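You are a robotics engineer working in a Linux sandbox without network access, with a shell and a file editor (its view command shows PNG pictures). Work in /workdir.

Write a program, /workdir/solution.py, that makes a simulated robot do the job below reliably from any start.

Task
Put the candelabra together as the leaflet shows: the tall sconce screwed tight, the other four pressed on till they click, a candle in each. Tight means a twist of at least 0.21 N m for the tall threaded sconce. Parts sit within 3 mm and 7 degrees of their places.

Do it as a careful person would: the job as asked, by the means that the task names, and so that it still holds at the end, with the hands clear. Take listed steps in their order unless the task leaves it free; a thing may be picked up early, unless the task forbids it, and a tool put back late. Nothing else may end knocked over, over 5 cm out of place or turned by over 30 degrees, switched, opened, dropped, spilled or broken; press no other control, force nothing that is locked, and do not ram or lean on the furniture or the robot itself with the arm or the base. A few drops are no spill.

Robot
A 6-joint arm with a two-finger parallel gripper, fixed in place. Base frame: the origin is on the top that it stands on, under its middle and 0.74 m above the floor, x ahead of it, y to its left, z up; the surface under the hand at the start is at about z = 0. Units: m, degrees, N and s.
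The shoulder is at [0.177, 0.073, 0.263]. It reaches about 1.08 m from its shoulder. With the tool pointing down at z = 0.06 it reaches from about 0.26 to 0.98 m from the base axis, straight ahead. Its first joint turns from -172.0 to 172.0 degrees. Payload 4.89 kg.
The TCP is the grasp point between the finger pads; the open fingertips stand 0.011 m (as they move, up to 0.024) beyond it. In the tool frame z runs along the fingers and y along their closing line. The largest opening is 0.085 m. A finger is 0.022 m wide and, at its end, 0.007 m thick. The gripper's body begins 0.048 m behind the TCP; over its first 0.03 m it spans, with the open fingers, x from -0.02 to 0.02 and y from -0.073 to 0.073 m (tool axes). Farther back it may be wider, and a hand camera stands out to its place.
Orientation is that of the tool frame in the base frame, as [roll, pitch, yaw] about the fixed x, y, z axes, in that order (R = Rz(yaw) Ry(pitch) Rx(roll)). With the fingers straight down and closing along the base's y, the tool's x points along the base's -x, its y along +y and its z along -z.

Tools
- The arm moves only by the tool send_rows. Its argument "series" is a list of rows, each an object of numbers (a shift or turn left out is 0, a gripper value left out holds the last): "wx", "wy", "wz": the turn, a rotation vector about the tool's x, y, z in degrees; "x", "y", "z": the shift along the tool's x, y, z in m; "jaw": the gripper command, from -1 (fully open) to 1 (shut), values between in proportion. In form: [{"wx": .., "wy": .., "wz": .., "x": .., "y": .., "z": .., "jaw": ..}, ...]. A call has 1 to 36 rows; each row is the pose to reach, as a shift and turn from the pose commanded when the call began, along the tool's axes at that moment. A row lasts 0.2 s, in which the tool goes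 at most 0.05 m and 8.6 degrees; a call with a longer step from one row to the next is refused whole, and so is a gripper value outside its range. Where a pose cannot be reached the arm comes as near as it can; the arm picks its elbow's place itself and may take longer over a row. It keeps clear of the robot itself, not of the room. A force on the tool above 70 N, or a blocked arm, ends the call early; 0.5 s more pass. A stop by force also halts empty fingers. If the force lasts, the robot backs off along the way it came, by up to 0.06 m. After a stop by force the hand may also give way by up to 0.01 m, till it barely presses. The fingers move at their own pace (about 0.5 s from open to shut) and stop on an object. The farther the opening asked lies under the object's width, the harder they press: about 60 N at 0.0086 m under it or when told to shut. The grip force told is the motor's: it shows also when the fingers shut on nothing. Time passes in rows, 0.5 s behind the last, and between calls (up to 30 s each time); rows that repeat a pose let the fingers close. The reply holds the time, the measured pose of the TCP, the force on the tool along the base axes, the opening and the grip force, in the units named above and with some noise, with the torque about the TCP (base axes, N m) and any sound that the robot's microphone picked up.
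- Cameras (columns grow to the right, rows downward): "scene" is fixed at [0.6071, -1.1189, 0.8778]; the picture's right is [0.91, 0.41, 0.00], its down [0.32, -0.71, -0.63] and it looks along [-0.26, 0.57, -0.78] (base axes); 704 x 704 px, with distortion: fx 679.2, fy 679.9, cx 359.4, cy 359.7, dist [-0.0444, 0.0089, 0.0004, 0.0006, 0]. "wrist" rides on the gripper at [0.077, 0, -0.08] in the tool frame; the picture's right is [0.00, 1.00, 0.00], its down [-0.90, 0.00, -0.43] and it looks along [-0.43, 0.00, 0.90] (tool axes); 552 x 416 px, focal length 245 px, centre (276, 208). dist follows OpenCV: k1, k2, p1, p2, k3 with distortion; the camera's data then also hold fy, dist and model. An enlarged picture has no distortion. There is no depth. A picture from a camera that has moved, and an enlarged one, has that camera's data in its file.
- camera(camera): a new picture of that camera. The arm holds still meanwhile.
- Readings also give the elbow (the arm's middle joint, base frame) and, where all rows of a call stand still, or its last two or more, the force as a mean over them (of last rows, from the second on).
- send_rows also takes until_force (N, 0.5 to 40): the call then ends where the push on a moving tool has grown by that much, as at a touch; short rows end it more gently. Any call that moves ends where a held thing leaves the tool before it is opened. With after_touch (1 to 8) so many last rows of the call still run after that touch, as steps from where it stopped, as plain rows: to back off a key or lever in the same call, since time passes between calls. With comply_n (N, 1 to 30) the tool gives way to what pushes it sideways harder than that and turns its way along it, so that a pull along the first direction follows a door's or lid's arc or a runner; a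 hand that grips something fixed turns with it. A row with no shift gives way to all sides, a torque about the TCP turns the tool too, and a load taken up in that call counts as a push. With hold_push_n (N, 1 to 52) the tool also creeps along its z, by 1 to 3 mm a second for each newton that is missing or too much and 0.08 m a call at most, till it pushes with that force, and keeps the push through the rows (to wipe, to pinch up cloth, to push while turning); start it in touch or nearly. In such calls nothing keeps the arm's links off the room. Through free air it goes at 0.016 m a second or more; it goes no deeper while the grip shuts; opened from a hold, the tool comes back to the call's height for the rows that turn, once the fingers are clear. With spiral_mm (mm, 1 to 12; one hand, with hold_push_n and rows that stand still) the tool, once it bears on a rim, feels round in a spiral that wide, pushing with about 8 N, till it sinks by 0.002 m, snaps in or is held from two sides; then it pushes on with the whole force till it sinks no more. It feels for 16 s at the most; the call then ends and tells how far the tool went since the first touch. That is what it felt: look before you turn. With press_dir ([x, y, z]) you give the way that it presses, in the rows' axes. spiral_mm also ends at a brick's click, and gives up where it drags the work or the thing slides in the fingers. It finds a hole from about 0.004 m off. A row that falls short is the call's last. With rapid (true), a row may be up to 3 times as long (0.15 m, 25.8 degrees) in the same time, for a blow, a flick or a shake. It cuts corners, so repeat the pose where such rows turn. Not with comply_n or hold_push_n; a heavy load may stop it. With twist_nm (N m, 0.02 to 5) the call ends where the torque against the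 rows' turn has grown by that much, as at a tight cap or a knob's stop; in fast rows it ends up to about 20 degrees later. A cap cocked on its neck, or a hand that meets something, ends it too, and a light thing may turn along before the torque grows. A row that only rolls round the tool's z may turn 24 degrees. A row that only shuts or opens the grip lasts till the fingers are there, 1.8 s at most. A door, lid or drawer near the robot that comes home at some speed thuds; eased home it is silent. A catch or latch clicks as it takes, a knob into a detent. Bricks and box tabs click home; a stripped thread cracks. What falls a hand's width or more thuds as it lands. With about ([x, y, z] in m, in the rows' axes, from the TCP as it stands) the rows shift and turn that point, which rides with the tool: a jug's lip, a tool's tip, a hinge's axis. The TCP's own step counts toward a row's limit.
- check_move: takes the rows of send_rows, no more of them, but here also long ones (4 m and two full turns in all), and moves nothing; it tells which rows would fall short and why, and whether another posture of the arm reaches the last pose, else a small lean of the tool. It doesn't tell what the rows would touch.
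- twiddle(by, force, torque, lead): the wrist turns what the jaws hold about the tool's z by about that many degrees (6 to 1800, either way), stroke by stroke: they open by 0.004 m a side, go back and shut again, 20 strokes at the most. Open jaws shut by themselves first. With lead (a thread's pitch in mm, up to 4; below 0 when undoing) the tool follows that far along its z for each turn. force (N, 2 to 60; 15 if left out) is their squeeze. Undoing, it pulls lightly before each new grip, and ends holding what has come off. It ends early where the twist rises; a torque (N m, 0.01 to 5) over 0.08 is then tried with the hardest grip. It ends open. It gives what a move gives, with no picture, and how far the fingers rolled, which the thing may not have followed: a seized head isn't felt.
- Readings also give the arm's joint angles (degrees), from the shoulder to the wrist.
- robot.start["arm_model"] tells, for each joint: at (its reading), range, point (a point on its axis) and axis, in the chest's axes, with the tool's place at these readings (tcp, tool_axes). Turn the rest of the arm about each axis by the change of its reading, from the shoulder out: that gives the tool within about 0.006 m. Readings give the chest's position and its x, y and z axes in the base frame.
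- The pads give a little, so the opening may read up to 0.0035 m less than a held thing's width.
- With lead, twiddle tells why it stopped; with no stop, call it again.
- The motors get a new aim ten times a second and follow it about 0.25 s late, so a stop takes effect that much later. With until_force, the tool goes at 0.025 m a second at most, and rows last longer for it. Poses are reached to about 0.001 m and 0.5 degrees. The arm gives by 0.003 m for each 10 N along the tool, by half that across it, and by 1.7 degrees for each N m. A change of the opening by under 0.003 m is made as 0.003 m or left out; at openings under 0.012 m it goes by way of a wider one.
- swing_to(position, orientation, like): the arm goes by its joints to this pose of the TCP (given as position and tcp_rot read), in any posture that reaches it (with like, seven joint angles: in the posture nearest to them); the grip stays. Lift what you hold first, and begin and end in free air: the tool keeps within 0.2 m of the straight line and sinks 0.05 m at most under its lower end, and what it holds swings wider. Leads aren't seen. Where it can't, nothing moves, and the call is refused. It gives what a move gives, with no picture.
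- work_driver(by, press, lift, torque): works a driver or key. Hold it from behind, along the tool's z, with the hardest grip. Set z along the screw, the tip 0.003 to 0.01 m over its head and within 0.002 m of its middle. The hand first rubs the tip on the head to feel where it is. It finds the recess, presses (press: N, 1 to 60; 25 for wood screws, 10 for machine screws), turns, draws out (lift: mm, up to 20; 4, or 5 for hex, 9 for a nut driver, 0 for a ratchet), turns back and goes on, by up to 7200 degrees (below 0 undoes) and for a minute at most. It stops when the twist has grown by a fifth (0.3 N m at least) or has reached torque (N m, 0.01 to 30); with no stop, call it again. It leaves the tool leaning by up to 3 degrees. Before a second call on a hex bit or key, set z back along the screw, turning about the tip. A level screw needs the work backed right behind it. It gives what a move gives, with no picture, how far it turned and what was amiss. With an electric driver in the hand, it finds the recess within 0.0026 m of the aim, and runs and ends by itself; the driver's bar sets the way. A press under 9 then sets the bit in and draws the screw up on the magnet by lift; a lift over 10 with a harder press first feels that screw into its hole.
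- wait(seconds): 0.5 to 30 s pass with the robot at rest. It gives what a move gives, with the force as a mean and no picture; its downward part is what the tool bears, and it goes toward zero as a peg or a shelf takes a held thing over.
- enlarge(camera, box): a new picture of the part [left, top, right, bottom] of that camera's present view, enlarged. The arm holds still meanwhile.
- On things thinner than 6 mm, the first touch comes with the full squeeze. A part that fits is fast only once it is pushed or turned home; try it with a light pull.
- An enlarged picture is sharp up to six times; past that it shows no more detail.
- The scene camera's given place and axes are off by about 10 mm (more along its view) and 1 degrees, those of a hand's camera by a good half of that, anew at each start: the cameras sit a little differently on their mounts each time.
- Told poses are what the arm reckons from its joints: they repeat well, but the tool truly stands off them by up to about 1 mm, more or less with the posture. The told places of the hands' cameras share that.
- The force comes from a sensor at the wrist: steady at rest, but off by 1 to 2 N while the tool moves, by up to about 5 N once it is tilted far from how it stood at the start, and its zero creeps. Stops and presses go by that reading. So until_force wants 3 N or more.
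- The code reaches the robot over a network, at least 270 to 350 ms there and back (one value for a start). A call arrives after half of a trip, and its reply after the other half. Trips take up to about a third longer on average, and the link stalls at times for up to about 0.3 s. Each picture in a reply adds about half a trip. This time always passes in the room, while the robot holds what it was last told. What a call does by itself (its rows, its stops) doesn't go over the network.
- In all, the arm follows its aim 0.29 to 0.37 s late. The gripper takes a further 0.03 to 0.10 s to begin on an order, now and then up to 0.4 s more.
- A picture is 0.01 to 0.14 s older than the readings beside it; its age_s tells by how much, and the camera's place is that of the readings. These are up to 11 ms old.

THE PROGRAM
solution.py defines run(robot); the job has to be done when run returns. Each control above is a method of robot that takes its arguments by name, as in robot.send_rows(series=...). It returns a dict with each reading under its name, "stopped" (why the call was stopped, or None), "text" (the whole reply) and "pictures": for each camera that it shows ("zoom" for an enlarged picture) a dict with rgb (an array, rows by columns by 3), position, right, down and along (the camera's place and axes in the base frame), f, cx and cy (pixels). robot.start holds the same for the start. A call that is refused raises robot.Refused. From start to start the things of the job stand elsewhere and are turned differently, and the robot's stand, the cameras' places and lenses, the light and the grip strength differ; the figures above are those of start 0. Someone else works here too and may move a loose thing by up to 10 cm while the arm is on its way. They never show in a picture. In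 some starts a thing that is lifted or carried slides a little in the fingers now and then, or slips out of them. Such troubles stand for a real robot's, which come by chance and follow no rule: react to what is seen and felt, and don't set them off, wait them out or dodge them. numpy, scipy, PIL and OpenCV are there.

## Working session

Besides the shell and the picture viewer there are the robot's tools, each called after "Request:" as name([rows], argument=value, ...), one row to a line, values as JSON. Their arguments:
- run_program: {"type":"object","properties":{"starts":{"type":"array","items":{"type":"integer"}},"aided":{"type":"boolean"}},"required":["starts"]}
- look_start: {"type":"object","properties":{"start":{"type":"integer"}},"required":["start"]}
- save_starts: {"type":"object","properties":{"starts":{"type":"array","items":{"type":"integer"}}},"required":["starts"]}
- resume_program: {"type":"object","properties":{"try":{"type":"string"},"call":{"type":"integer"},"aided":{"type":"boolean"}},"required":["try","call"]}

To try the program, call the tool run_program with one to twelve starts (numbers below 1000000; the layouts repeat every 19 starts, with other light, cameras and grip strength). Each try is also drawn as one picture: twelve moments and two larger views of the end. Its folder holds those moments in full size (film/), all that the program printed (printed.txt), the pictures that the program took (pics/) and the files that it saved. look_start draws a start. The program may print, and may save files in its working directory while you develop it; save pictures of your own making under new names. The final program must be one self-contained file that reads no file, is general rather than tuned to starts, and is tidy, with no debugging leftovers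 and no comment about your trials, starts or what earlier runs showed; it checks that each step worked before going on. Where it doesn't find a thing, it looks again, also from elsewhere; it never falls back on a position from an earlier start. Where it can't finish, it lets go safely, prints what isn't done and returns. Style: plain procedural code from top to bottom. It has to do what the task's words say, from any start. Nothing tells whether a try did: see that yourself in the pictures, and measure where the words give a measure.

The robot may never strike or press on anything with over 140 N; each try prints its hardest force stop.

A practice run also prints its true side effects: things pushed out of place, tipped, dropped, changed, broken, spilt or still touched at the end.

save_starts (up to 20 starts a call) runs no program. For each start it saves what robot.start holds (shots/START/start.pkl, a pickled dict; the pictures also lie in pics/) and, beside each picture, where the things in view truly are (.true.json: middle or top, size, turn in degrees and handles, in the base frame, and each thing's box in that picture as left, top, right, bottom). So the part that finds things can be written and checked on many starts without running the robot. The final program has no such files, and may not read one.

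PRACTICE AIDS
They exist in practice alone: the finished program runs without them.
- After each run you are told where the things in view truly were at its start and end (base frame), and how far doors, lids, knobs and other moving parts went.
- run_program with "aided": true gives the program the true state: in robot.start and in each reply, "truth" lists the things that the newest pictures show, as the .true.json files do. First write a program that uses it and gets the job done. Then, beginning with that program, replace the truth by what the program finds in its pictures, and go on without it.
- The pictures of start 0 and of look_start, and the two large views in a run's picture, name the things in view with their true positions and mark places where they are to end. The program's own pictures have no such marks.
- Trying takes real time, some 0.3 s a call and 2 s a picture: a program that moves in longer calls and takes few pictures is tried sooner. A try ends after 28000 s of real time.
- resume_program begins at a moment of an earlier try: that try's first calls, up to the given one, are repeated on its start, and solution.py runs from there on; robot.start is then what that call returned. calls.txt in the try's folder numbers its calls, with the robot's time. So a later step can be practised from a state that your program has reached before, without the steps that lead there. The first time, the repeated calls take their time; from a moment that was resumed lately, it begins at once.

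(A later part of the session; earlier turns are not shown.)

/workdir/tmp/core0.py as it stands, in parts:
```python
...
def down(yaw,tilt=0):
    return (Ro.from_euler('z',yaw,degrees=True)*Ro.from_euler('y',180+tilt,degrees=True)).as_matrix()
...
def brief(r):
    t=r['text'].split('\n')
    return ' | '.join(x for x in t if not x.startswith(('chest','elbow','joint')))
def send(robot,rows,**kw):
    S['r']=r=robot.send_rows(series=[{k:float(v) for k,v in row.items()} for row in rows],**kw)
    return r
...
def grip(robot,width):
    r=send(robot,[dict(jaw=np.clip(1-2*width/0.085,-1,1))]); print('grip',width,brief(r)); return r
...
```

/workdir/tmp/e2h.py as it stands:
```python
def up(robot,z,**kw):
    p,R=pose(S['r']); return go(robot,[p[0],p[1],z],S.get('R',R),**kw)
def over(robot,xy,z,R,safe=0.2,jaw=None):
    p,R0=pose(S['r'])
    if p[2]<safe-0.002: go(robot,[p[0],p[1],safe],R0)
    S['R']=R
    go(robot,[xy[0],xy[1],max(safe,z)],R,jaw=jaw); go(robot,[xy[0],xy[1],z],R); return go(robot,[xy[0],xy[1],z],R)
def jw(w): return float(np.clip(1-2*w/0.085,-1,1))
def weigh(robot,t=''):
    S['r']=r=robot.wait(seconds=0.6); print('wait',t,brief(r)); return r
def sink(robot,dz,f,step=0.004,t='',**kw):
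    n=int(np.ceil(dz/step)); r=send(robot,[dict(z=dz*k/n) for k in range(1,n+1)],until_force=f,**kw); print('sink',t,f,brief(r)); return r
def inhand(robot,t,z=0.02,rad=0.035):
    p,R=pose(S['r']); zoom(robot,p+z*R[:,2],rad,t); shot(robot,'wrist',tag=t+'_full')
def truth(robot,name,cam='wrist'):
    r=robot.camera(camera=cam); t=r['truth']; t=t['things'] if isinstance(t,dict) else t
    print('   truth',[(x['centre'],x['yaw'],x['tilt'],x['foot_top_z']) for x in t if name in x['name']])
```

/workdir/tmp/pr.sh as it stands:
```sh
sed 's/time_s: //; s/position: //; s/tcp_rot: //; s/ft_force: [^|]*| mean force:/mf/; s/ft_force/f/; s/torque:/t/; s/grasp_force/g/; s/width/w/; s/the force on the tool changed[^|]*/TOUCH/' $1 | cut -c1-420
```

Request:
resume_program(try="016_start9", call=371, aided=true)

```text
start 9: the program ran to its end; ended at 900 s after 127 calls; force stops 0; side effects: none; picture: runs/017_start9/film.png
truly, at the start (base frame, m): iron candelabra foot middle [0.393, -0.571, 0.069], turned -115.0 degrees; long cross arm middle [0.215, -0.77, 0.018], turned 90.0 degrees; short red candle middle [0.38, -0.335, 0.068], turned 90.0 degrees; short red candle middle [0.38, -0.275, 0.068], turned 90.0 degrees; short cross arm middle [0.22, -0.315, 0.018], turned 90.0 degrees; short red candle middle [0.38, -0.215, 0.068], turned 90.0 degrees; short red candle middle [0.315, -0.305, 0.068], turned 90.0 degrees; oak spacer bead middle [0.327, -0.729, 0.025], turned 11.0 degrees; short red candle middle [0.315, -0.245, 0.068], turned 90.0 degrees; drip sconce middle [0.305, -0.835, 0.026], turned 90.0 degrees; drip sconce middle [0.435, -0.865, 0.017], turned 141.0 degrees; drip sconce middle [0.38, -0.795, 0.026], turned 90.0 degrees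; drip sconce middle [0.451, -0.748, 0.017], turned 119.0 degrees; tall threaded sconce middle [0.237, -0.182, 0.024], turned 42.0 degrees
truly, at the end (base frame, m): iron candelabra foot middle [0.315, -0.531, 0.069], turned -90.0 degrees; long cross arm middle [0.315, -0.531, 0.073], turned 90.0 degrees; short red candle middle [0.314, -0.641, 0.142], turned 90.0 degrees; short red candle middle [0.38, -0.275, 0.068], turned 90.0 degrees; short cross arm middle [0.314, -0.532, 0.115], turned 180.0 degrees; short red candle middle [0.38, -0.215, 0.068], turned 90.0 degrees; short red candle middle [0.315, -0.532, 0.193], turned 90.0 degrees; oak spacer bead middle [0.314, -0.532, 0.091], turned 11.0 degrees; short red candle middle [0.315, -0.245, 0.068], turned 90.0 degrees; drip sconce middle [0.314, -0.641, 0.092], turned 88.0 degrees; drip sconce middle [0.436, -0.865, 0.017], turned 141.0 degrees; drip sconce middle [0.315, -0.421, 0.092], turned -90.0 degrees; drip sconce middle [0.39, -0.532, 0.135], turned -151.0 degrees; tall threaded sconce middle [0.315, -0.531, 0.138], turned -78.0 degrees; blue felt board middle [0.295, -0.55, 0.018], turned 90.0 degrees; candelabra leaflet middle [0.013, -0.56, 0.133], turned 90.0 degrees
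59 | grasp_force: 0.1
   truth [([0.314, -0.641, 0.142], 90.0, 0, [0.087, 0.197]), ([0.38, -0.275, 0.068], 90.0, 0, [0.013, 0.123]), ([0.38, -0.215, 0.068], 90.0, 0, [0.013, 0.123]), ([0.315, -0.305, 0.068], 90.0, 0, [0.013, 0.123]), ([0.315, -0.245, 0.068], 90.0, 0, [0.013, 0.123])]
go [ 0.3158 -0.3053  0.105 ] time_s: 874.6 | position: [0.3155, -0.3057, 0.1053] | tcp_rot: [179.9, 0.1, -90.2] | ft_force: [-0.6, 0.4, 0.1] | torque: [-0.07, -0.09, 0.02] | width: 0.0359 | grasp_force: 0.0
grip 0 time_s: 876.0 | position: [0.3155, -0.3056, 0.1053] | tcp_rot: [179.9, 0.1, -90.3] | ft_force: [-0.3, 0.2, 0.2] | mean force: [-0.42, 0.57, 0.48] | torque: [-0.06, -0.05, 0.01] | width: 0.0208 | grasp_force: 45.2
wait  time_s: 879.1 | position: [0.3152, -0.3051, 0.1597] | tcp_rot: [-180.0, -0.1, -89.8] | ft_force: [-0.5, 0.3, -0.9] | mean force: [-0.4, 0.25, -0.87] | torque: [-0.05, -0.07, -0.01] | width: 0.0208 | grasp_force: 46.0
   truth [([0.314, -0.641, 0.142], 90.0, 0, [0.087, 0.197]), ([0.38, -0.275, 0.068], 90.0, 0, [0.013, 0.123]), ([0.38, -0.215, 0.068], 90.0, 0, [0.013, 0.123]), ([0.315, -0.305, 0.122], 90.0, 0, [0.067, 0.177]), ([0.315, -0.245, 0.068], 90.0, 0, [0.013, 0.123])]
sink  4 time_s: 892.0 | position: [0.315, -0.5315, 0.2304] | tcp_rot: [-180.0, -0.1, -89.8] | ft_force: [0.0, 0.3, 1.3] | torque: [-0.03, 0.01, 0.01] | width: 0.0208 | grasp_force: 45.7 | stopped in row 10: the force on the tool changed by as much as was asked; the commanded pose now lies on the row's line, as far along as the tool got
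wait  time_s: 893.5 | position: [0.315, -0.5315, 0.2304] | tcp_rot: [-180.0, -0.1, -89.8] | ft_force: [0.0, 0.3, 0.5] | mean force: [-0.08, 0.22, 0.67] | torque: [-0.04, 0.0, 0.0] | width: 0.0208 | grasp_force: 46.4
   truth [([0.314, -0.641, 0.142], 90.0, 0, [0.087, 0.197]), ([0.38, -0.275, 0.068], 90.0, 0, [0.013, 0.123]), ([0.38, -0.215, 0.068], 90.0, 0, [0.013, 0.123]), ([0.315, -0.532, 0.193], 90.0, 0, [0.138, 0.248]), ([0.315, -0.245, 0.068], 90.0, 0, [0.013, 0.123])]
grip 0.036 time_s: 896.5 | position: [0.315, -0.5315, 0.2304] | tcp_rot: [-180.0, -0.1, -89.8] | ft_force: [-0.1, 0.2, 0.5] | mean force: [-0.02, 0.3, 0.54] | torque: [-0.04, -0.01, 0.0] | width: 0.0364 | grasp_force: 0.1
   truth [([0.314, -0.641, 0.142], 90.0, 0, [0.087, 0.197]), ([0.38, -0.275, 0.068], 90.0, 0, [0.013, 0.123]), ([0.38, -0.215, 0.068], 90.0, 0, [0.013, 0.123]), ([0.315, -0.532, 0.193], 90.0, 0, [0.138, 0.248]), ([0.315, -0.245, 0.068], 90.0, 0, [0.013, 0.123])]
```

```bash
cd /workdir; bash tmp/pr.sh runs/017_start9/printed.txt
```

```text
wait  697.2 | [0.3915, -0.532, 0.2401] | [-179.8, -0.1, 0.0] | mf [0.18, -0.3, -0.28] | t [0.04, 0.05, 0.0] | w: 0.0424 | g: 0.1
grip 0 712.5 | [0.3142, -0.6415, 0.1153] | [179.9, 0.0, -90.0] | mf [0.24, 0.47, 1.97] | t [-0.02, 0.01, 0.01] | w: 0.0276 | g: 46.1
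wait pre 714.0 | [0.3143, -0.6415, 0.1153] | [179.9, 0.0, -90.0] | mf [-0.02, 0.14, 3.2] | t [-0.04, 0.04, 0.02] | w: 0.0276 | g: 46.2
pull 716.0 | [0.3144, -0.6414, 0.1163] | [-180.0, 0.0, -90.0] | mf [0.06, 0.1, 0.09] | t [-0.04, 0.0, 0.02] | w: 0.0276 | g: 45.8
back 717.8 | [0.3143, -0.6414, 0.1153] | [179.9, 0.0, -90.0] | mf [0.02, 0.2, 2.2] | t [-0.03, 0.03, 0.02] | w: 0.0276 | g: 45.7
0 719.5 | [0.3143, -0.6416, 0.1153] | [179.9, 0.0, -90.0] | mf [-0.09, 0.64, 5.33] | t [-0.03, 0.02, 0.01] | w: 0.0276 | g: 45.6
1 721.1 | [0.3144, -0.6417, 0.1152] | [-180.0, 0.0, -90.0] | mf [-0.27, 1.96, 9.22] | t [0.02, 0.02, 0.02] | w: 0.0276 | g: 46.1
2 722.7 | [0.3145, -0.6418, 0.1152] | [179.9, 0.0, -90.0] | mf [-0.62, 3.05, 11.86] | t [0.07, 0.02, 0.02] | w: 0.0276 | g: 46.3
3 724.3 | [0.3145, -0.6419, 0.1152] | [179.9, 0.1, -90.0] | mf [-0.88, 3.89, 14.25] | t [0.14, 0.01, 0.01] | w: 0.0276 | g: 45.7
4 725.9 | [0.3145, -0.6418, 0.1151] | [-179.9, -0.1, -89.9] | mf [0.82, 3.05, 17.96] | t [0.08, 0.02, 0.01] | w: 0.0276 | g: 45.4
5 727.6 | [0.3146, -0.6419, 0.1153] | [179.9, 0.1, -90.0] | mf [-1.25, 5.75, 20.79] | t [0.19, 0.04, 0.02] | w: 0.0276 | g: 45.1
6 729.2 | [0.3146, -0.6419, 0.1152] | [-179.9, -0.1, -89.9] | mf [0.34, 5.05, 24.38] | t [0.13, 0.0, 0.02] | w: 0.0276 | g: 45.9
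7 730.8 | [0.3146, -0.642, 0.1151] | [-179.9, -0.1, -89.9] | mf [0.26, 5.67, 26.77] | t [0.16, 0.0, 0.01] | w: 0.0276 | g: 46.1
8 732.4 | [0.3145, -0.642, 0.1144] | [180.0, -0.4, -90.0] | mf [-1.04, 3.98, 28.93] | t [0.06, 0.02, 0.01] | w: 0.0276 | g: 45.5
9 734.0 | [0.3145, -0.6424, 0.1127] | [180.0, -0.4, -89.9] | mf [-0.96, 3.66, 28.84] | t [0.09, 0.07, 0.02] | w: 0.0276 | g: 46.1
10 735.7 | [0.3146, -0.6425, 0.1125] | [180.0, -0.3, -90.0] | mf [-1.05, 4.43, 30.61] | t [0.12, 0.06, 0.02] | w: 0.0276 | g: 45.9
11 737.3 | [0.3146, -0.6428, 0.1123] | [180.0, -0.3, -90.0] | mf [-1.19, 5.4, 34.73] | t [0.16, 0.06, 0.02] | w: 0.0276 | g: 46.3
12 738.9 | [0.3148, -0.6428, 0.1115] | [180.0, -0.2, -89.9] | mf [-1.47, 6.71, 35.89] | t [0.22, 0.06, 0.03] | w: 0.0276 | g: 45.9 | heard: snap
dict_keys(['stopped', 'text', 'time_s', 'position', 'tcp_rot', 'f', 'mean force', 'torque', 'w', 'g', 'joint angles', 'elbow', "joints allow a turn about the tool's z of", 'chest position', 'chest axes', 'heard', 'truth', 'pictures'])
   truth [([0.315, -0.532, 0.069], -90.0, 0, [0.009, 0.13]), ([0.315, -0.532, 0.074], 90.0, 0, [0.065, 0.083]), ([0.38, -0.336, 0.068], 90.0, 0, [0.013, 0.123]), ([0.38, -0.276, 0.068], 90.0, 0, [0.013, 0.123]), ([0.315, -0.533, 0.116], 180.0, 0, [0.107, 0.124]), ([0.38, -0.216, 0.068], 90.0, 0, [0.013, 0.123]), ([0.315, -0.306, 0.068], 90.0, 0, [0.013, 0.123]), ([0.315, -0.533, 0.091], 11.0, 0, [0.075, 0.107]), ([0.
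ease 741.3 | [0.3148, -0.6423, 0.1118] | [-179.9, -0.4, -89.9] | mf [-0.35, 1.03, 15.17] | t [-0.1, -0.02, 0.05] | w: 0.0276 | g: 46.1
ease 743.1 | [0.3147, -0.642, 0.1118] | [-179.9, -0.5, -89.9] | mf [0.74, -4.33, 3.19] | t [-0.22, -0.02, 0.05] | w: 0.0276 | g: 45.9
ease 744.9 | [0.3146, -0.642, 0.1118] | [-179.9, -0.4, -89.9] | mf [2.07, -3.26, 1.19] | t [-0.19, -0.06, 0.04] | w: 0.0276 | g: 45.7
wait pre 746.4 | [0.3146, -0.642, 0.1118] | [-179.9, -0.3, -89.9] | mf [2.24, -3.13, 0.99] | t [-0.15, -0.06, 0.03] | w: 0.0276 | g: 45.8
pull 748.4 | [0.3146, -0.6419, 0.1119] | [-179.9, -0.3, -90.0] | mf [1.26, -6.26, 0.64] | t [-0.16, -0.06, 0.03] | w: 0.0276 | g: 46.0
back 750.2 | [0.3145, -0.6419, 0.1118] | [-179.9, -0.3, -90.0] | mf [2.39, -3.43, 0.92] | t [-0.15, -0.06, 0.01] | w: 0.0276 | g: 45.4
grip 0.042 751.6 | [0.3142, -0.6415, 0.1116] | [179.7, 0.0, -90.0] | mf [0.37, -0.84, 0.44] | t [0.06, -0.03, 0.01] | w: 0.0424 | g: 0.1
   truth [([0.314, -0.641, 0.092], 88.0, 0, [0.075, 0.108]), ([0.436, -0.865, 0.017], 141.0, 1, [0.0, 0.033]), ([0.315, -0.421, 0.092], -90.0, 0, [0.075, 0.108]), ([0.391, -0.532, 0.135], -151.0, 0, [0.118, 0.151])]
grip 0 769.4 | [0.3916, -0.5325, 0.1573] | [-179.9, 0.0, 0.1] | mf [0.1, 0.06, 0.73] | t [-0.01, 0.01, 0.01] | w: 0.0276 | g: 45.9
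wait pre 770.8 | [0.3916, -0.5326, 0.1573] | [-179.9, 0.0, 0.1] | mf [0.1, -0.08, 0.42] | t [0.0, 0.01, 0.01] | w: 0.0276 | g: 45.1
pull 772.8 | [0.3916, -0.5325, 0.1589] | [-179.9, 0.0, 0.1] | mf [0.22, 0.04, -0.6] | t [-0.01, 0.02, 0.01] | w: 0.0276 | g: 45.9
back 774.6 | [0.3918, -0.5325, 0.1569] | [-179.9, 0.0, 0.1] | mf [0.14, 0.07, 0.92] | t [-0.03, 0.0, 0.01] | w: 0.0276 | g: 45.6
0 776.3 | [0.3918, -0.5325, 0.1569] | [180.0, 0.0, 0.1] | mf [0.05, 0.36, 2.87] | t [-0.02, 0.0, 0.01] | w: 0.0276 | g: 45.6
1 777.9 | [0.3921, -0.5322, 0.1569] | [180.0, 0.0, 0.1] | mf [-0.89, -0.26, 4.2] | t [-0.04, 0.02, 0.0] | w: 0.0276 | g: 45.5
2 779.5 | [0.3915, -0.5318, 0.157] | [-179.9, 0.0, 0.1] | mf [0.34, 0.0, 3.55] | t [-0.04, 0.05, 0.01] | w: 0.0276 | g: 45.9
3 781.1 | [0.3915, -0.532, 0.157] | [180.0, 0.0, 0.1] | mf [0.22, 0.23, 3.75] | t [0.02, 0.02, 0.01] | w: 0.0276 | g: 45.9
4 782.8 | [0.3915, -0.5321, 0.157] | [180.0, 0.0, 0.1] | mf [0.22, 0.32, 3.92] | t [-0.01, 0.05, 0.0] | w: 0.0276 | g: 45.4
5 784.4 | [0.3911, -0.5318, 0.157] | [180.0, -0.1, 0.1] | mf [1.45, -0.85, 3.37] | t [-0.05, 0.0, 0.0] | w: 0.0276 | g: 45.9
6 786.0 | [0.3914, -0.5316, 0.157] | [180.0, 0.0, 0.1] | mf [0.0, -0.8, 3.76] | t [-0.01, 0.08, 0.01] | w: 0.0276 | g: 45.6
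7 787.6 | [0.3914, -0.5317, 0.157] | [180.0, 0.0, 0.1] | mf [0.27, 0.1, 4.17] | t [-0.04, 0.02, 0.01] | w: 0.0276 | g: 45.9
8 789.2 | [0.3914, -0.5317, 0.157] | [180.0, 0.0, 0.1] | mf [0.34, 0.21, 3.94] | t [-0.02, 0.03, 0.01] | w: 0.0276 | g: 45.5
9 790.9 | [0.3913, -0.5318, 0.157] | [180.0, 0.0, 0.1] | mf [0.38, 0.19, 3.88] | t [-0.02, 0.01, 0.0] | w: 0.0276 | g: 45.7
10 792.5 | [0.3913, -0.5319, 0.157] | [180.0, 0.0, 0.1] | mf [0.36, 0.17, 3.84] | t [-0.05, 0.03, 0.01] | w: 0.0276 | g: 45.5
11 794.1 | [0.3912, -0.5319, 0.157] | [180.0, 0.0, 0.1] | mf [0.34, 0.25, 3.83] | t [-0.04, 0.03, 0.0] | w: 0.0276 | g: 45.1
12 795.7 | [0.3912, -0.532, 0.157] | [180.0, 0.0, 0.1] | mf [0.22, 0.01, 3.24] | t [-0.01, 0.03, 0.0] | w: 0.0276 | g: 46.1
13 797.4 | [0.3915, -0.5316, 0.157] | [180.0, 0.0, 0.1] | mf [-0.31, -0.35, 3.95] | t [-0.05, 0.01, 0.0] | w: 0.0276 | g: 45.9
14 799.0 | [0.3915, -0.5317, 0.157] | [180.0, 0.0, 0.1] | mf [0.05, 0.2, 3.85] | t [-0.08, 0.02, 0.0] | w: 0.0276 | g: 45.9
15 800.6 | [0.3914, -0.5317, 0.157] | [180.0, 0.0, 0.1] | mf [0.0, 0.26, 3.85] | t [-0.04, 0.03, 0.01] | w: 0.0276 | g: 45.6
16 802.2 | [0.3914, -0.5318, 0.157] | [180.0, 0.0, 0.1] | mf [0.04, 0.22, 3.88] | t [0.0, 0.01, 0.0] | w: 0.0276 | g: 45.6
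17 803.8 | [0.3914, -0.5319, 0.157] | [180.0, 0.0, 0.1] | mf [0.05, 0.24, 3.92] | t [-0.04, -0.02, -0.01] | w: 0.0276 | g: 46.6
18 805.5 | [0.3913, -0.5319, 0.157] | [180.0, 0.0, 0.1] | mf [0.04, 0.17, 3.69] | t [-0.03, 0.02, 0.0] | w: 0.0276 | g: 46.3
19 807.1 | [0.3916, -0.5315, 0.157] | [180.0, 0.0, 0.1] | mf [-0.34, -0.43, 3.04] | t [-0.07, 0.02, 0.01] | w: 0.0276 | g: 45.5
20 808.7 | [0.3917, -0.5317, 0.157] | [180.0, 0.0, 0.1] | mf [-0.4, 0.26, 3.66] | t [-0.03, 0.03, 0.01] | w: 0.0276 | g: 45.4
21 810.3 | [0.3918, -0.5318, 0.157] | [180.0, 0.0, 0.1] | mf [-0.47, 0.35, 3.8] | t [-0.04, -0.01, 0.01] | w: 0.0276 | g: 45.9
dict_keys(['stopped', 'text', 'time_s', 'position', 'tcp_rot', 'f', 'mean force', 'torque', 'w', 'g', 'joint angles', 'elbow', "joints allow a turn about the tool's z of", 'chest position', 'chest axes', 'truth', 'pictures'])
   truth [([0.315, -0.531, 0.069], -90.0, 0, [0.009, 0.129]), ([0.315, -0.531, 0.073], 90.0, 0, [0.065, 0.082]), ([0.38, -0.335, 0.068], 90.0, 0, [0.013, 0.123]), ([0.38, -0.275, 0.068], 90.0, 0, [0.013, 0.123]), ([0.314, -0.532, 0.115], 180.0, 0, [0.107, 0.124]), ([0.38, -0.215, 0.068], 90.0, 0, [0.013, 0.123]), ([0.315, -0.305, 0.068], 90.0, 0, [0.013, 0.123]), ([0.314, -0.532, 0.091], 11.0, 0, [0.075, 0.107]), ([0
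ease 812.7 | [0.3912, -0.5316, 0.157] | [180.0, -0.1, 0.1] | mf [0.82, -1.63, 0.46] | t [-0.1, -0.08, 0.01] | w: 0.0276 | g: 46.1
wait pre 814.1 | [0.3912, -0.5315, 0.157] | [180.0, -0.1, 0.1] | mf [0.87, -1.62, 0.32] | t [-0.02, -0.08, 0.01] | w: 0.0276 | g: 46.0
pull 816.1 | [0.3914, -0.5317, 0.159] | [-179.9, 0.0, 0.1] | mf [-0.37, -1.7, -0.7] | t [0.02, -0.02, 0.01] | w: 0.0276 | g: 45.6
back 818.0 | [0.3917, -0.5317, 0.1572] | [-179.9, 0.0, 0.1] | mf [-0.27, 0.1, 0.79] | t [-0.05, -0.01, 0.0] | w: 0.0276 | g: 46.0
grip 0.042 819.4 | [0.3917, -0.5317, 0.1572] | [-179.9, 0.0, 0.1] | mf [-0.14, 0.14, 0.47] | t [-0.02, -0.04, 0.0] | w: 0.0424 | g: 0.0
   truth [([0.314, -0.641, 0.092], 88.0, 0, [0.075, 0.108]), ([0.436, -0.865, 0.017], 141.0, 0, [0.0, 0.033]), ([0.315, -0.421, 0.092], -90.0, 0, [0.075, 0.108]), ([0.39, -0.532, 0.135], -151.0, 0, [0.118, 0.151])]
go [ 0.3807 -0.3354  0.105 ] 837.9 | [0.3814, -0.3352, 0.1054] | [179.8, 0.0, -90.2] | f: [0.1, 0.2, 0.1] | t [-0.03, 0.0, 0.0] | w: 0.0364 | g: 0.1
grip 0.018 839.5 | [0.3815, -0.3353, 0.1053] | [-179.9, 0.3, -90.2] | mf [-0.05, 0.62, 1.06] | t [-0.04, -0.07, 0.01] | w: 0.0208 | g: 16.4
wait  842.5 | [0.3812, -0.3349, 0.1595] | [-179.8, -0.4, -89.7] | mf [-0.63, 0.06, -0.87] | t [-0.03, -0.11, -0.01] | w: 0.0208 | g: 16.7
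   truth [([0.381, -0.336, 0.122], 91.0, 0, [0.067, 0.178]), ([0.38, -0.275, 0.068], 90.0, 0, [0.013, 0.123]), ([0.38, -0.215, 0.068], 90.0, 0, [0.013, 0.123]), ([0.315, -0.305, 0.068], 90.0, 0, [0.013, 0.123]), ([0.315, -0.245, 0.068], 90.0, 0, [0.013, 0.123])]
sink  4 856.6 | [0.3149, -0.6416, 0.1798] | [-179.9, 0.3, -90.2] | f: [-0.2, 0.1, 1.2] | t [-0.03, -0.03, 0.0] | w: 0.0208 | g: 16.5 | stopped in row 12: TOUCH
wait  858.1 | [0.3149, -0.6416, 0.1798] | [-179.9, 0.3, -90.2] | mf [-0.32, 0.1, 0.62] | t [-0.04, -0.07, 0.01] | w: 0.0208 | g: 16.5
   truth [([0.314, -0.642, 0.142], 90.0, 0, [0.087, 0.197]), ([0.38, -0.275, 0.068], 90.0, 0, [0.013, 0.123]), ([0.38, -0.215, 0.068], 90.0, 0, [0.013, 0.123]), ([0.315, -0.305, 0.068], 90.0, 0, [0.013, 0.123]), ([0.315, -0.245, 0.068], 90.0, 0, [0.013, 0.123])]
grip 0.036 861.1 | [0.3149, -0.6416, 0.1797] | [-179.9, 0.3, -90.2] | mf [-0.43, 0.12, 0.32] | t [-0.04, -0.11, 0.0] | w: 0.0359 | g: 0.1
   truth [([0.314, -0.641, 0.142], 90.0, 0, [0.087, 0.197]), ([0.38, -0.275, 0.068], 90.0, 0, [0.013, 0.123]), ([0.38, -0.215, 0.068], 90.0, 0, [0.013, 0.123]), ([0.315, -0.305, 0.068], 90.0, 0, [0.013, 0.123]), ([0.315, -0.245, 0.068], 90.0, 0, [0.013, 0.123])]
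go [ 0.3158 -0.3053  0.105 ] 874.6 | [0.3155, -0.3057, 0.1053] | [179.9, 0.1, -90.2] | f: [-0.6, 0.4, 0.1] | t [-0.07, -0.09, 0.02] | w: 0.0359 | g: 0.0
grip 0 876.0 | [0.3155, -0.3056, 0.1053] | [179.9, 0.1, -90.3] | mf [-0.42, 0.57, 0.48] | t [-0.06, -0.05, 0.01] | w: 0.0208 | g: 45.2
wait  879.1 | [0.3152, -0.3051, 0.1597] | [-180.0, -0.1, -89.8] | mf [-0.4, 0.25, -0.87] | t [-0.05, -0.07, -0.01] | w: 0.0208 | g: 46.0
   truth [([0.314, -0.641, 0.142], 90.0, 0, [0.087, 0.197]), ([0.38, -0.275, 0.068], 90.0, 0, [0.013, 0.123]), ([0.38, -0.215, 0.068], 90.0, 0, [0.013, 0.123]), ([0.315, -0.305, 0.122], 90.0, 0, [0.067, 0.177]), ([0.315, -0.245, 0.068], 90.0, 0, [0.013, 0.123])]
sink  4 892.0 | [0.315, -0.5315, 0.2304] | [-180.0, -0.1, -89.8] | f: [0.0, 0.3, 1.3] | t [-0.03, 0.01, 0.01] | w: 0.0208 | g: 45.7 | stopped in row 10: TOUCH
wait  893.5 | [0.315, -0.5315, 0.2304] | [-180.0, -0.1, -89.8] | mf [-0.08, 0.22, 0.67] | t [-0.04, 0.0, 0.0] | w: 0.0208 | g: 46.4
   truth [([0.314, -0.641, 0.142], 90.0, 0, [0.087, 0.197]), ([0.38, -0.275, 0.068], 90.0, 0, [0.013, 0.123]), ([0.38, -0.215, 0.068], 90.0, 0, [0.013, 0.123]), ([0.315, -0.532, 0.193], 90.0, 0, [0.138, 0.248]), ([0.315, -0.245, 0.068], 90.0, 0, [0.013, 0.123])]
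grip 0.036 896.5 | [0.315, -0.5315, 0.2304] | [-180.0, -0.1, -89.8] | mf [-0.02, 0.3, 0.54] | t [-0.04, -0.01, 0.0] | w: 0.0364 | g: 0.1
   truth [([0.314, -0.641, 0.142], 90.0, 0, [0.087, 0.197]), ([0.38, -0.275, 0.068], 90.0, 0, [0.013, 0.123]), ([0.38, -0.215, 0.068], 90.0, 0, [0.013, 0.123]), ([0.315, -0.532, 0.193], 90.0, 0, [0.138, 0.248]), ([0.315, -0.245, 0.068], 90.0, 0, [0.013, 0.123])]
```

```bash
cd /workdir; cat > tmp/e9.py <<'E'
def pull(robot):
    weigh(robot,'pre'); r=send(robot,[dict(z=-0.001),dict(z=-0.002),dict(z=-0.003),dict(z=-0.004),dict(z=-0.005)],until_force=3); print('pull',brief(r))
    weigh(robot,'post'); truth(robot,'drip'); sink(robot,0.008,3)
def run(robot):
    weigh(robot)
    for k,(pin,top,yaw) in enumerate([((0.3148,-0.6412),0.0755,90),((0.3915,-0.532),0.1175,180)]):
        over(robot,pin,top+0.05,down(yaw),jaw=jw(0.04),safe=0.24); up(robot,top+0.039); grip(robot,0); pull(robot)
        for f in (15,24,30,36,42,48):
            r=send(robot,[{}]*12,hold_push_n=f,**({} if k==1 else dict(comply_n=3))); print(f,brief(r)); truth(robot,'foot')
            if 'heard' in r: break
        r=send(robot,[{}]*12,hold_push_n=1,comply_n=2); print(1,brief(r))
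        pull(robot)
        grip(robot,0.042); up(robot,0.24); truth(robot,'drip')
    # tall sconce: how hard can it be turned
    over(robot,(0.3155,-0.5312),0.18,down(90),jaw=jw(0.042),safe=0.24); up(robot,0.158); grip(robot,0)
    for t in (0.3,0.5,0.7,0.9):
        r=send(robot,[dict(wz=0.5*i) for i in range(1,25)],twist_nm=t); print(t,brief(r)); weigh(robot); truth(robot,'ta'); truth(robot,'foot'); grip(robot,0.036); grip(robot,0)
E
cat tmp/core0.py tmp/e2h.py tmp/e9.py > solution.py
```

```text
(no output)
```

Request:
resume_program(try="016_start9", call=371, aided=true)

```text
start 9: the program ran to its end; ended at 855 s after 87 calls; force stops 0; side effects: ca crown is still touched; picture: runs/018_start9/film.png
truly, at the start (base frame, m): iron candelabra foot middle [0.393, -0.571, 0.069], turned -115.0 degrees; long cross arm middle [0.215, -0.77, 0.018], turned 90.0 degrees; short red candle middle [0.38, -0.335, 0.068], turned 90.0 degrees; short red candle middle [0.38, -0.275, 0.068], turned 90.0 degrees; short cross arm middle [0.22, -0.315, 0.018], turned 90.0 degrees; short red candle middle [0.38, -0.215, 0.068], turned 90.0 degrees; short red candle middle [0.315, -0.305, 0.068], turned 90.0 degrees; oak spacer bead middle [0.327, -0.729, 0.025], turned 11.0 degrees; short red candle middle [0.315, -0.245, 0.068], turned 90.0 degrees; drip sconce middle [0.305, -0.835, 0.026], turned 90.0 degrees; drip sconce middle [0.435, -0.865, 0.017], turned 141.0 degrees; drip sconce middle [0.38, -0.795, 0.026], turned 90.0 degrees; drip sconce middle [0.451, -0.748, 0.017], turned 119.0 degrees; tall threaded sconce middle [0.237, -0.182, 0.024], turned 42.0 degrees
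truly, at the end (base frame, m): iron candelabra foot middle [0.315, -0.531, 0.069], turned -91.0 degrees; long cross arm middle [0.315, -0.531, 0.073], turned 89.0 degrees; short red candle middle [0.38, -0.336, 0.068], turned 90.0 degrees; short red candle middle [0.38, -0.276, 0.068], turned 90.0 degrees; short cross arm middle [0.315, -0.532, 0.115], turned 179.0 degrees; short red candle middle [0.38, -0.216, 0.068], turned 90.0 degrees; short red candle middle [0.315, -0.306, 0.068], turned 90.0 degrees; oak spacer bead middle [0.315, -0.532, 0.091], turned 11.0 degrees; short red candle middle [0.315, -0.246, 0.068], turned 90.0 degrees; drip sconce middle [0.313, -0.641, 0.092], turned 89.0 degrees; drip sconce middle [0.436, -0.865, 0.017], turned 141.0 degrees; drip sconce middle [0.317, -0.421, 0.092], turned -91.0 degrees; drip sconce middle [0.391, -0.533, 0.133], turned -152.0 degrees; tall threaded sconce middle [0.315, -0.531, 0.138], turned -90.0 degrees; blue felt board middle [0.295, -0.551, 0.018], turned 90.0 degrees; candelabra leaflet middle [0.013, -0.56, 0.133], turned 90.0 degrees
| ft_force: [-0.2, 0.1, 0.3] | mean force: [-0.1, 0.04, 0.27] | torque: [-0.03, -0.03, 0.0] | width: 0.0364 | grasp_force: 0.0
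grip 0 time_s: 833.5 | position: [0.3154, -0.5309, 0.1577] | tcp_rot: [-179.9, 0.1, -94.3] | ft_force: [-1.0, -0.2, 0.6] | mean force: [-0.24, 0.2, 0.72] | torque: [0.02, 0.14, -0.01] | width: 0.0281 | grasp_force: 45.5
0.7 time_s: 839.5 | position: [0.3154, -0.531, 0.1577] | tcp_rot: [-179.9, 0.1, -101.5] | ft_force: [-0.5, -0.7, 0.2] | torque: [-0.12, 0.01, -0.07] | width: 0.0281 | grasp_force: 45.6 | stopped in row 19: the torque grew by the amount asked; the commanded pose is now the measured one
wait  time_s: 841.0 | position: [0.3154, -0.531, 0.1577] | tcp_rot: [-179.9, 0.1, -101.4] | ft_force: [-0.7, -0.3, 0.4] | mean force: [-0.41, 0.08, 0.58] | torque: [-0.12, 0.03, -0.1] | width: 0.0281 | grasp_force: 45.9
   truth [([0.315, -0.531, 0.138], -85.0, 0, [0.117, 0.159])]
   truth [([0.315, -0.531, 0.069], -90.0, 0, [0.009, 0.129])]
grip 0.036 time_s: 843.5 | position: [0.3155, -0.5309, 0.1576] | tcp_rot: [-179.9, 0.1, -101.2] | ft_force: [-0.4, -0.1, 0.5] | mean force: [-0.51, -0.08, 0.36] | torque: [0.0, -0.06, 0.02] | width: 0.0364 | grasp_force: 0.0
grip 0 time_s: 844.9 | position: [0.3154, -0.5309, 0.1577] | tcp_rot: [-179.9, 0.1, -101.1] | ft_force: [-0.5, -0.1, 0.8] | mean force: [-0.65, 0.11, 0.84] | torque: [0.03, 0.22, 0.08] | width: 0.0281 | grasp_force: 45.8
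0.9 time_s: 849.8 | position: [0.3155, -0.5308, 0.1577] | tcp_rot: [-179.9, 0.1, -107.0] | ft_force: [-0.3, 0.3, 0.1] | torque: [-0.11, -0.07, -0.11] | width: 0.0281 | grasp_force: 46.3 | stopped in row 17: the torque grew by the amount asked; the commanded pose is now the measured one
wait  time_s: 851.2 | position: [0.3155, -0.5308, 0.1577] | tcp_rot: [-179.9, 0.1, -107.0] | ft_force: [0.0, 0.6, 1.8] | mean force: [-0.05, 0.09, 0.72] | torque: [0.11, 0.01, -0.18] | width: 0.0281 | grasp_force: 45.9
   truth [([0.315, -0.531, 0.138], -90.0, 0, [0.117, 0.159])]
   truth [([0.315, -0.531, 0.069], -91.0, 0, [0.009, 0.129])]
grip 0.036 time_s: 853.7 | position: [0.3156, -0.5307, 0.1576] | tcp_rot: [-179.9, 0.1, -106.6] | ft_force: [-0.4, 0.0, 0.3] | mean force: [-0.25, 0.15, 0.29] | torque: [-0.02, -0.07, 0.01] | width: 0.0364 | grasp_force: 0.1
grip 0 time_s: 855.2 | position: [0.3155, -0.5307, 0.1577] | tcp_rot: [-179.9, 0.1, -106.6] | ft_force: [-0.1, -0.1, 0.7] | mean force: [-0.31, 0.16, 0.59] | torque: [0.08, -0.07, 0.03] | width: 0.0281 | grasp_force: 45.6
```

```bash
cd /workdir; bash tmp/pr.sh runs/018_start9/printed.txt | cut -c1-330
```

```text
wait  697.2 | [0.3915, -0.5322, 0.2402] | [-179.8, -0.1, 0.0] | mf [0.18, -0.3, -0.28] | t [0.04, 0.05, 0.0] | w: 0.0424 | g: 0.0
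grip 0 712.5 | [0.3144, -0.6406, 0.1147] | [-180.0, 0.0, -90.0] | mf [0.23, 0.3, 1.13] | t [-0.07, -0.02, 0.02] | w: 0.0276 | g: 45.8
wait pre 714.0 | [0.3144, -0.6406, 0.1147] | [-180.0, 0.0, -90.0] | mf [0.12, 0.24, 1.26] | t [-0.01, -0.05, 0.02] | w: 0.0276 | g: 46.0
pull 716.0 | [0.3145, -0.6405, 0.1194] | [-180.0, 0.0, -90.0] | f: [-0.2, 0.4, -0.7] | t [-0.07, -0.04, 0.01] | w: 0.0276 | g: 46.1
wait post 717.5 | [0.3145, -0.6404, 0.1193] | [-180.0, 0.0, -90.0] | mf [-0.13, 0.25, -0.75] | t [-0.08, 0.0, 0.0] | w: 0.0276 | g: 45.6
   truth [([0.314, -0.641, 0.098], 89.0, 0, [0.081, 0.114]), ([0.436, -0.865, 0.017], 141.0, 1, [0.0, 0.033]), ([0.316, -0.421, 0.092], -90.0, 0, [0.075, 0.108]), ([0.391, -0.532, 0.135], -151.0, 0, [0.118, 0.151])]
sink  3 719.6 | [0.3145, -0.6407, 0.1145] | [-180.0, 0.0, -90.0] | f: [0.2, -0.2, 0.8] | t [-0.03, 0.0, 0.01] | w: 0.0276 | g: 46.1 | stopped in row 2: TOUCH
15 723.0 | [0.3146, -0.6407, 0.1143] | [-179.9, -0.2, -90.0] | mf [-0.36, 1.16, 14.13] | t [0.07, -0.05, 0.01] | w: 0.0276 | g: 46.1
   truth [([0.315, -0.531, 0.069], -90.0, 0, [0.009, 0.129])]
24 727.0 | [0.3144, -0.6407, 0.1141] | [-179.8, -0.4, -90.0] | mf [0.09, 1.83, 23.07] | t [0.09, -0.03, 0.01] | w: 0.0276 | g: 45.2
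   truth [([0.315, -0.531, 0.069], -90.0, 0, [0.009, 0.129])]
30 730.9 | [0.3145, -0.6409, 0.1126] | [-179.9, -0.7, -90.0] | mf [-0.18, 2.15, 29.04] | t [0.09, 0.0, 0.01] | w: 0.0276 | g: 46.1
   truth [([0.315, -0.531, 0.069], -90.0, 0, [0.009, 0.129])]
36 734.9 | [0.3145, -0.6404, 0.1117] | [-179.9, -0.7, -90.0] | mf [0.01, 2.56, 35.13] | t [0.12, 0.05, 0.0] | w: 0.0276 | g: 45.6 | heard: snap
   truth [([0.315, -0.531, 0.069], -90.0, 0, [0.009, 0.129])]
1 738.9 | [0.3146, -0.6403, 0.1119] | [-179.9, -0.7, -90.0] | mf [0.13, -2.49, 5.46] | t [0.03, 0.0, 0.01] | w: 0.0276 | g: 45.5
wait pre 740.3 | [0.3146, -0.6403, 0.1119] | [-179.9, -0.7, -90.0] | mf [-0.23, -0.01, 2.98] | t [0.08, -0.02, 0.01] | w: 0.0276 | g: 46.0
pull 742.0 | [0.3146, -0.6403, 0.1119] | [-179.9, -0.7, -90.0] | f: [0.2, -0.2, 0.0] | t [0.05, 0.03, 0.01] | w: 0.0276 | g: 46.5 | stopped in row 4: TOUCH
wait post 743.5 | [0.3146, -0.6403, 0.1119] | [-179.9, -0.7, -90.0] | mf [0.11, -0.23, 0.42] | t [0.03, -0.01, 0.01] | w: 0.0276 | g: 45.8
   truth [([0.314, -0.641, 0.092], 89.0, 0, [0.075, 0.108]), ([0.436, -0.865, 0.017], 141.0, 1, [0.0, 0.033]), ([0.316, -0.421, 0.092], -90.0, 0, [0.075, 0.108]), ([0.391, -0.532, 0.135], -151.0, 0, [0.118, 0.151])]
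sink  3 745.3 | [0.3146, -0.6403, 0.1119] | [-179.9, -0.7, -90.0] | f: [0.2, -0.1, 1.0] | t [0.02, 0.0, 0.01] | w: 0.0276 | g: 46.1 | stopped in row 2: TOUCH
grip 0.042 746.8 | [0.3146, -0.6403, 0.1118] | [-179.9, -0.7, -90.0] | mf [0.02, -0.09, 0.5] | t [0.01, 0.0, 0.0] | w: 0.0424 | g: 0.1
   truth [([0.314, -0.641, 0.092], 89.0, 0, [0.075, 0.108]), ([0.436, -0.865, 0.017], 141.0, 1, [0.0, 0.033]), ([0.316, -0.421, 0.092], -90.0, 0, [0.075, 0.108]), ([0.391, -0.532, 0.135], -151.0, 0, [0.118, 0.151])]
grip 0 764.5 | [0.3916, -0.5324, 0.1566] | [180.0, -0.2, 0.2] | mf [-0.22, -0.16, 0.8] | t [-0.02, -0.04, 0.02] | w: 0.0276 | g: 46.2
wait pre 765.9 | [0.3916, -0.5324, 0.1566] | [180.0, -0.2, 0.2] | mf [-0.17, -0.2, 0.89] | t [-0.03, -0.06, 0.01] | w: 0.0276 | g: 45.9
pull 767.9 | [0.3917, -0.5323, 0.1606] | [-179.9, -0.2, 0.2] | f: [0.3, -0.1, -0.8] | t [-0.01, 0.04, 0.0] | w: 0.0276 | g: 46.0
wait post 769.4 | [0.3917, -0.5323, 0.1605] | [-179.9, -0.2, 0.2] | mf [0.25, -0.06, -0.66] | t [0.01, 0.03, 0.0] | w: 0.0276 | g: 46.1
   truth [([0.314, -0.641, 0.092], 89.0, 0, [0.075, 0.108]), ([0.436, -0.865, 0.017], 141.0, 1, [0.0, 0.033]), ([0.316, -0.421, 0.092], -90.0, 0, [0.075, 0.108]), ([0.391, -0.532, 0.139], -151.0, 0, [0.122, 0.155])]
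sink  3 771.5 | [0.3918, -0.5324, 0.1568] | [180.0, -0.2, 0.2] | f: [0.5, -0.1, 0.8] | t [-0.05, 0.04, 0.01] | w: 0.0276 | g: 46.3 | stopped in row 2: TOUCH
15 774.9 | [0.3918, -0.5327, 0.1566] | [180.0, -0.2, 0.1] | mf [-1.29, 3.77, 14.02] | t [0.03, 0.09, 0.01] | w: 0.0276 | g: 45.3
   truth [([0.315, -0.531, 0.069], -90.0, 0, [0.009, 0.129])]
24 778.8 | [0.3919, -0.5327, 0.1565] | [179.8, -0.2, 0.1] | mf [-1.51, 3.07, 23.26] | t [0.09, 0.12, 0.0] | w: 0.0276 | g: 45.9
   truth [([0.315, -0.531, 0.069], -90.0, 0, [0.009, 0.129])]
30 782.8 | [0.392, -0.5328, 0.1544] | [179.8, -0.2, 0.1] | mf [-2.22, 4.21, 28.62] | t [0.04, 0.11, 0.0] | w: 0.0276 | g: 46.0
   truth [([0.315, -0.531, 0.069], -90.0, 0, [0.009, 0.129])]
36 786.8 | [0.3919, -0.5328, 0.1533] | [179.9, -0.3, 0.1] | mf [-2.75, 6.71, 35.02] | t [0.2, 0.1, -0.02] | w: 0.0276 | g: 45.7 | heard: snap
   truth [([0.315, -0.531, 0.069], -90.0, 0, [0.009, 0.129])]
1 790.7 | [0.3918, -0.5328, 0.1535] | [179.9, -0.3, 0.1] | mf [0.48, -0.87, 4.53] | t [-0.06, -0.02, 0.02] | w: 0.0276 | g: 45.9
wait pre 792.2 | [0.3918, -0.5328, 0.1535] | [179.9, -0.3, 0.1] | mf [0.04, 0.29, 0.89] | t [-0.03, -0.01, 0.02] | w: 0.0276 | g: 46.0
pull 793.7 | [0.3918, -0.5328, 0.1535] | [179.9, -0.3, 0.1] | f: [0.1, 0.6, 0.4] | t [-0.05, 0.01, 0.02] | w: 0.0276 | g: 45.4 | stopped in row 3: TOUCH
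wait post 795.1 | [0.3918, -0.5328, 0.1535] | [179.9, -0.3, 0.1] | mf [0.0, 0.34, 0.61] | t [-0.04, -0.02, 0.02] | w: 0.0276 | g: 46.2
   truth [([0.314, -0.641, 0.092], 89.0, 0, [0.075, 0.108]), ([0.436, -0.865, 0.017], 141.0, 1, [0.0, 0.033]), ([0.316, -0.421, 0.092], -91.0, 0, [0.075, 0.108]), ([0.391, -0.533, 0.133], -152.0, 0, [0.117, 0.15])]
sink  3 797.0 | [0.3918, -0.5328, 0.1535] | [179.9, -0.3, 0.1] | f: [-0.1, 0.1, 0.8] | t [-0.04, -0.04, 0.01] | w: 0.0276 | g: 45.3 | stopped in row 2: TOUCH
grip 0.042 798.4 | [0.3918, -0.5328, 0.1534] | [179.9, -0.3, 0.1] | mf [-0.02, 0.31, 0.5] | t [-0.06, 0.0, 0.01] | w: 0.0424 | g: 0.1
   truth [([0.314, -0.641, 0.092], 89.0, 0, [0.075, 0.108]), ([0.436, -0.865, 0.017], 141.0, 1, [0.0, 0.033]), ([0.316, -0.421, 0.092], -91.0, 0, [0.075, 0.108]), ([0.391, -0.533, 0.133], -152.0, 0, [0.117, 0.15])]
grip 0 815.9 | [0.3154, -0.5308, 0.1576] | [180.0, 0.0, -90.1] | mf [1.82, -1.04, 0.62] | t [0.0, 0.06, 0.03] | w: 0.0283 | g: 46.1
0.3 818.3 | [0.3153, -0.531, 0.1576] | [-180.0, 0.0, -91.4] | f: [0.0, 0.2, 0.3] | t [-0.07, 0.0, -0.01] | w: 0.0281 | g: 45.9 | stopped in row 5: the torque grew by the amount asked; the commanded pose is now the measured one
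wait  819.8 | [0.3154, -0.531, 0.1576] | [-180.0, 0.0, -91.4] | mf [-0.22, 0.11, 0.56] | t [0.02, 0.17, -0.11] | w: 0.0281 | g: 45.5
   truth [([0.315, -0.531, 0.138], -78.0, 0, [0.117, 0.159])]
   truth [([0.315, -0.531, 0.069], -90.0, 0, [0.009, 0.129])]
grip 0.036 822.3 | [0.3153, -0.531, 0.1576] | [-179.9, 0.0, -91.4] | mf [-0.31, 0.21, 0.19] | t [-0.04, -0.05, 0.0] | w: 0.0364 | g: 0.0
grip 0 823.7 | [0.3153, -0.531, 0.1577] | [-179.9, 0.0, -91.4] | mf [-0.32, 0.15, 0.43] | t [-0.12, 0.32, 0.06] | w: 0.0281 | g: 46.6
0.5 827.6 | [0.3154, -0.531, 0.1576] | [-179.9, 0.1, -94.4] | f: [0.0, -0.1, 0.3] | t [0.14, -0.45, -0.14] | w: 0.0281 | g: 45.9 | stopped in row 9: the torque grew by the amount asked; the commanded pose is now the measured one
wait  829.1 | [0.3154, -0.531, 0.1576] | [-179.9, 0.1, -94.4] | mf [-0.15, -0.11, 0.51] | t [-0.19, 0.31, 0.01] | w: 0.0281 | g: 46.3
   truth [([0.315, -0.531, 0.138], -81.0, 0, [0.117, 0.159])]
   truth [([0.315, -0.531, 0.069], -90.0, 0, [0.009, 0.129])]
grip 0.036 832.0 | [0.3154, -0.531, 0.1576] | [-179.9, 0.1, -94.3] | mf [-0.1, 0.04, 0.27] | t [-0.03, -0.03, 0.0] | w: 0.0364 | g: 0.0
grip 0 833.5 | [0.3154, -0.5309, 0.1577] | [-179.9, 0.1, -94.3] | mf [-0.24, 0.2, 0.72] | t [0.02, 0.14, -0.01] | w: 0.0281 | g: 45.5
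0.7 839.5 | [0.3154, -0.531, 0.1577] | [-179.9, 0.1, -101.5] | f: [-0.5, -0.7, 0.2] | t [-0.12, 0.01, -0.07] | w: 0.0281 | g: 45.6 | stopped in row 19: the torque grew by the amount asked; the commanded pose is now the measured one
wait  841.0 | [0.3154, -0.531, 0.1577] | [-179.9, 0.1, -101.4] | mf [-0.41, 0.08, 0.58] | t [-0.12, 0.03, -0.1] | w: 0.0281 | g: 45.9
   truth [([0.315, -0.531, 0.138], -85.0, 0, [0.117, 0.159])]
   truth [([0.315, -0.531, 0.069], -90.0, 0, [0.009, 0.129])]
grip 0.036 843.5 | [0.3155, -0.5309, 0.1576] | [-179.9, 0.1, -101.2] | mf [-0.51, -0.08, 0.36] | t [0.0, -0.06, 0.02] | w: 0.0364 | g: 0.0
grip 0 844.9 | [0.3154, -0.5309, 0.1577] | [-179.9, 0.1, -101.1] | mf [-0.65, 0.11, 0.84] | t [0.03, 0.22, 0.08] | w: 0.0281 | g: 45.8
0.9 849.8 | [0.3155, -0.5308, 0.1577] | [-179.9, 0.1, -107.0] | f: [-0.3, 0.3, 0.1] | t [-0.11, -0.07, -0.11] | w: 0.0281 | g: 46.3 | stopped in row 17: the torque grew by the amount asked; the commanded pose is now the measured one
wait  851.2 | [0.3155, -0.5308, 0.1577] | [-179.9, 0.1, -107.0] | mf [-0.05, 0.09, 0.72] | t [0.11, 0.01, -0.18] | w: 0.0281 | g: 45.9
   truth [([0.315, -0.531, 0.138], -90.0, 0, [0.117, 0.159])]
   truth [([0.315, -0.531, 0.069], -91.0, 0, [0.009, 0.129])]
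grip 0.036 853.7 | [0.3156, -0.5307, 0.1576] | [-179.9, 0.1, -106.6] | mf [-0.25, 0.15, 0.29] | t [-0.02, -0.07, 0.01] | w: 0.0364 | g: 0.1
grip 0 855.2 | [0.3155, -0.5307, 0.1577] | [-179.9, 0.1, -106.6] | mf [-0.31, 0.16, 0.59] | t [0.08, -0.07, 0.03] | w: 0.0281 | g: 45.6
```

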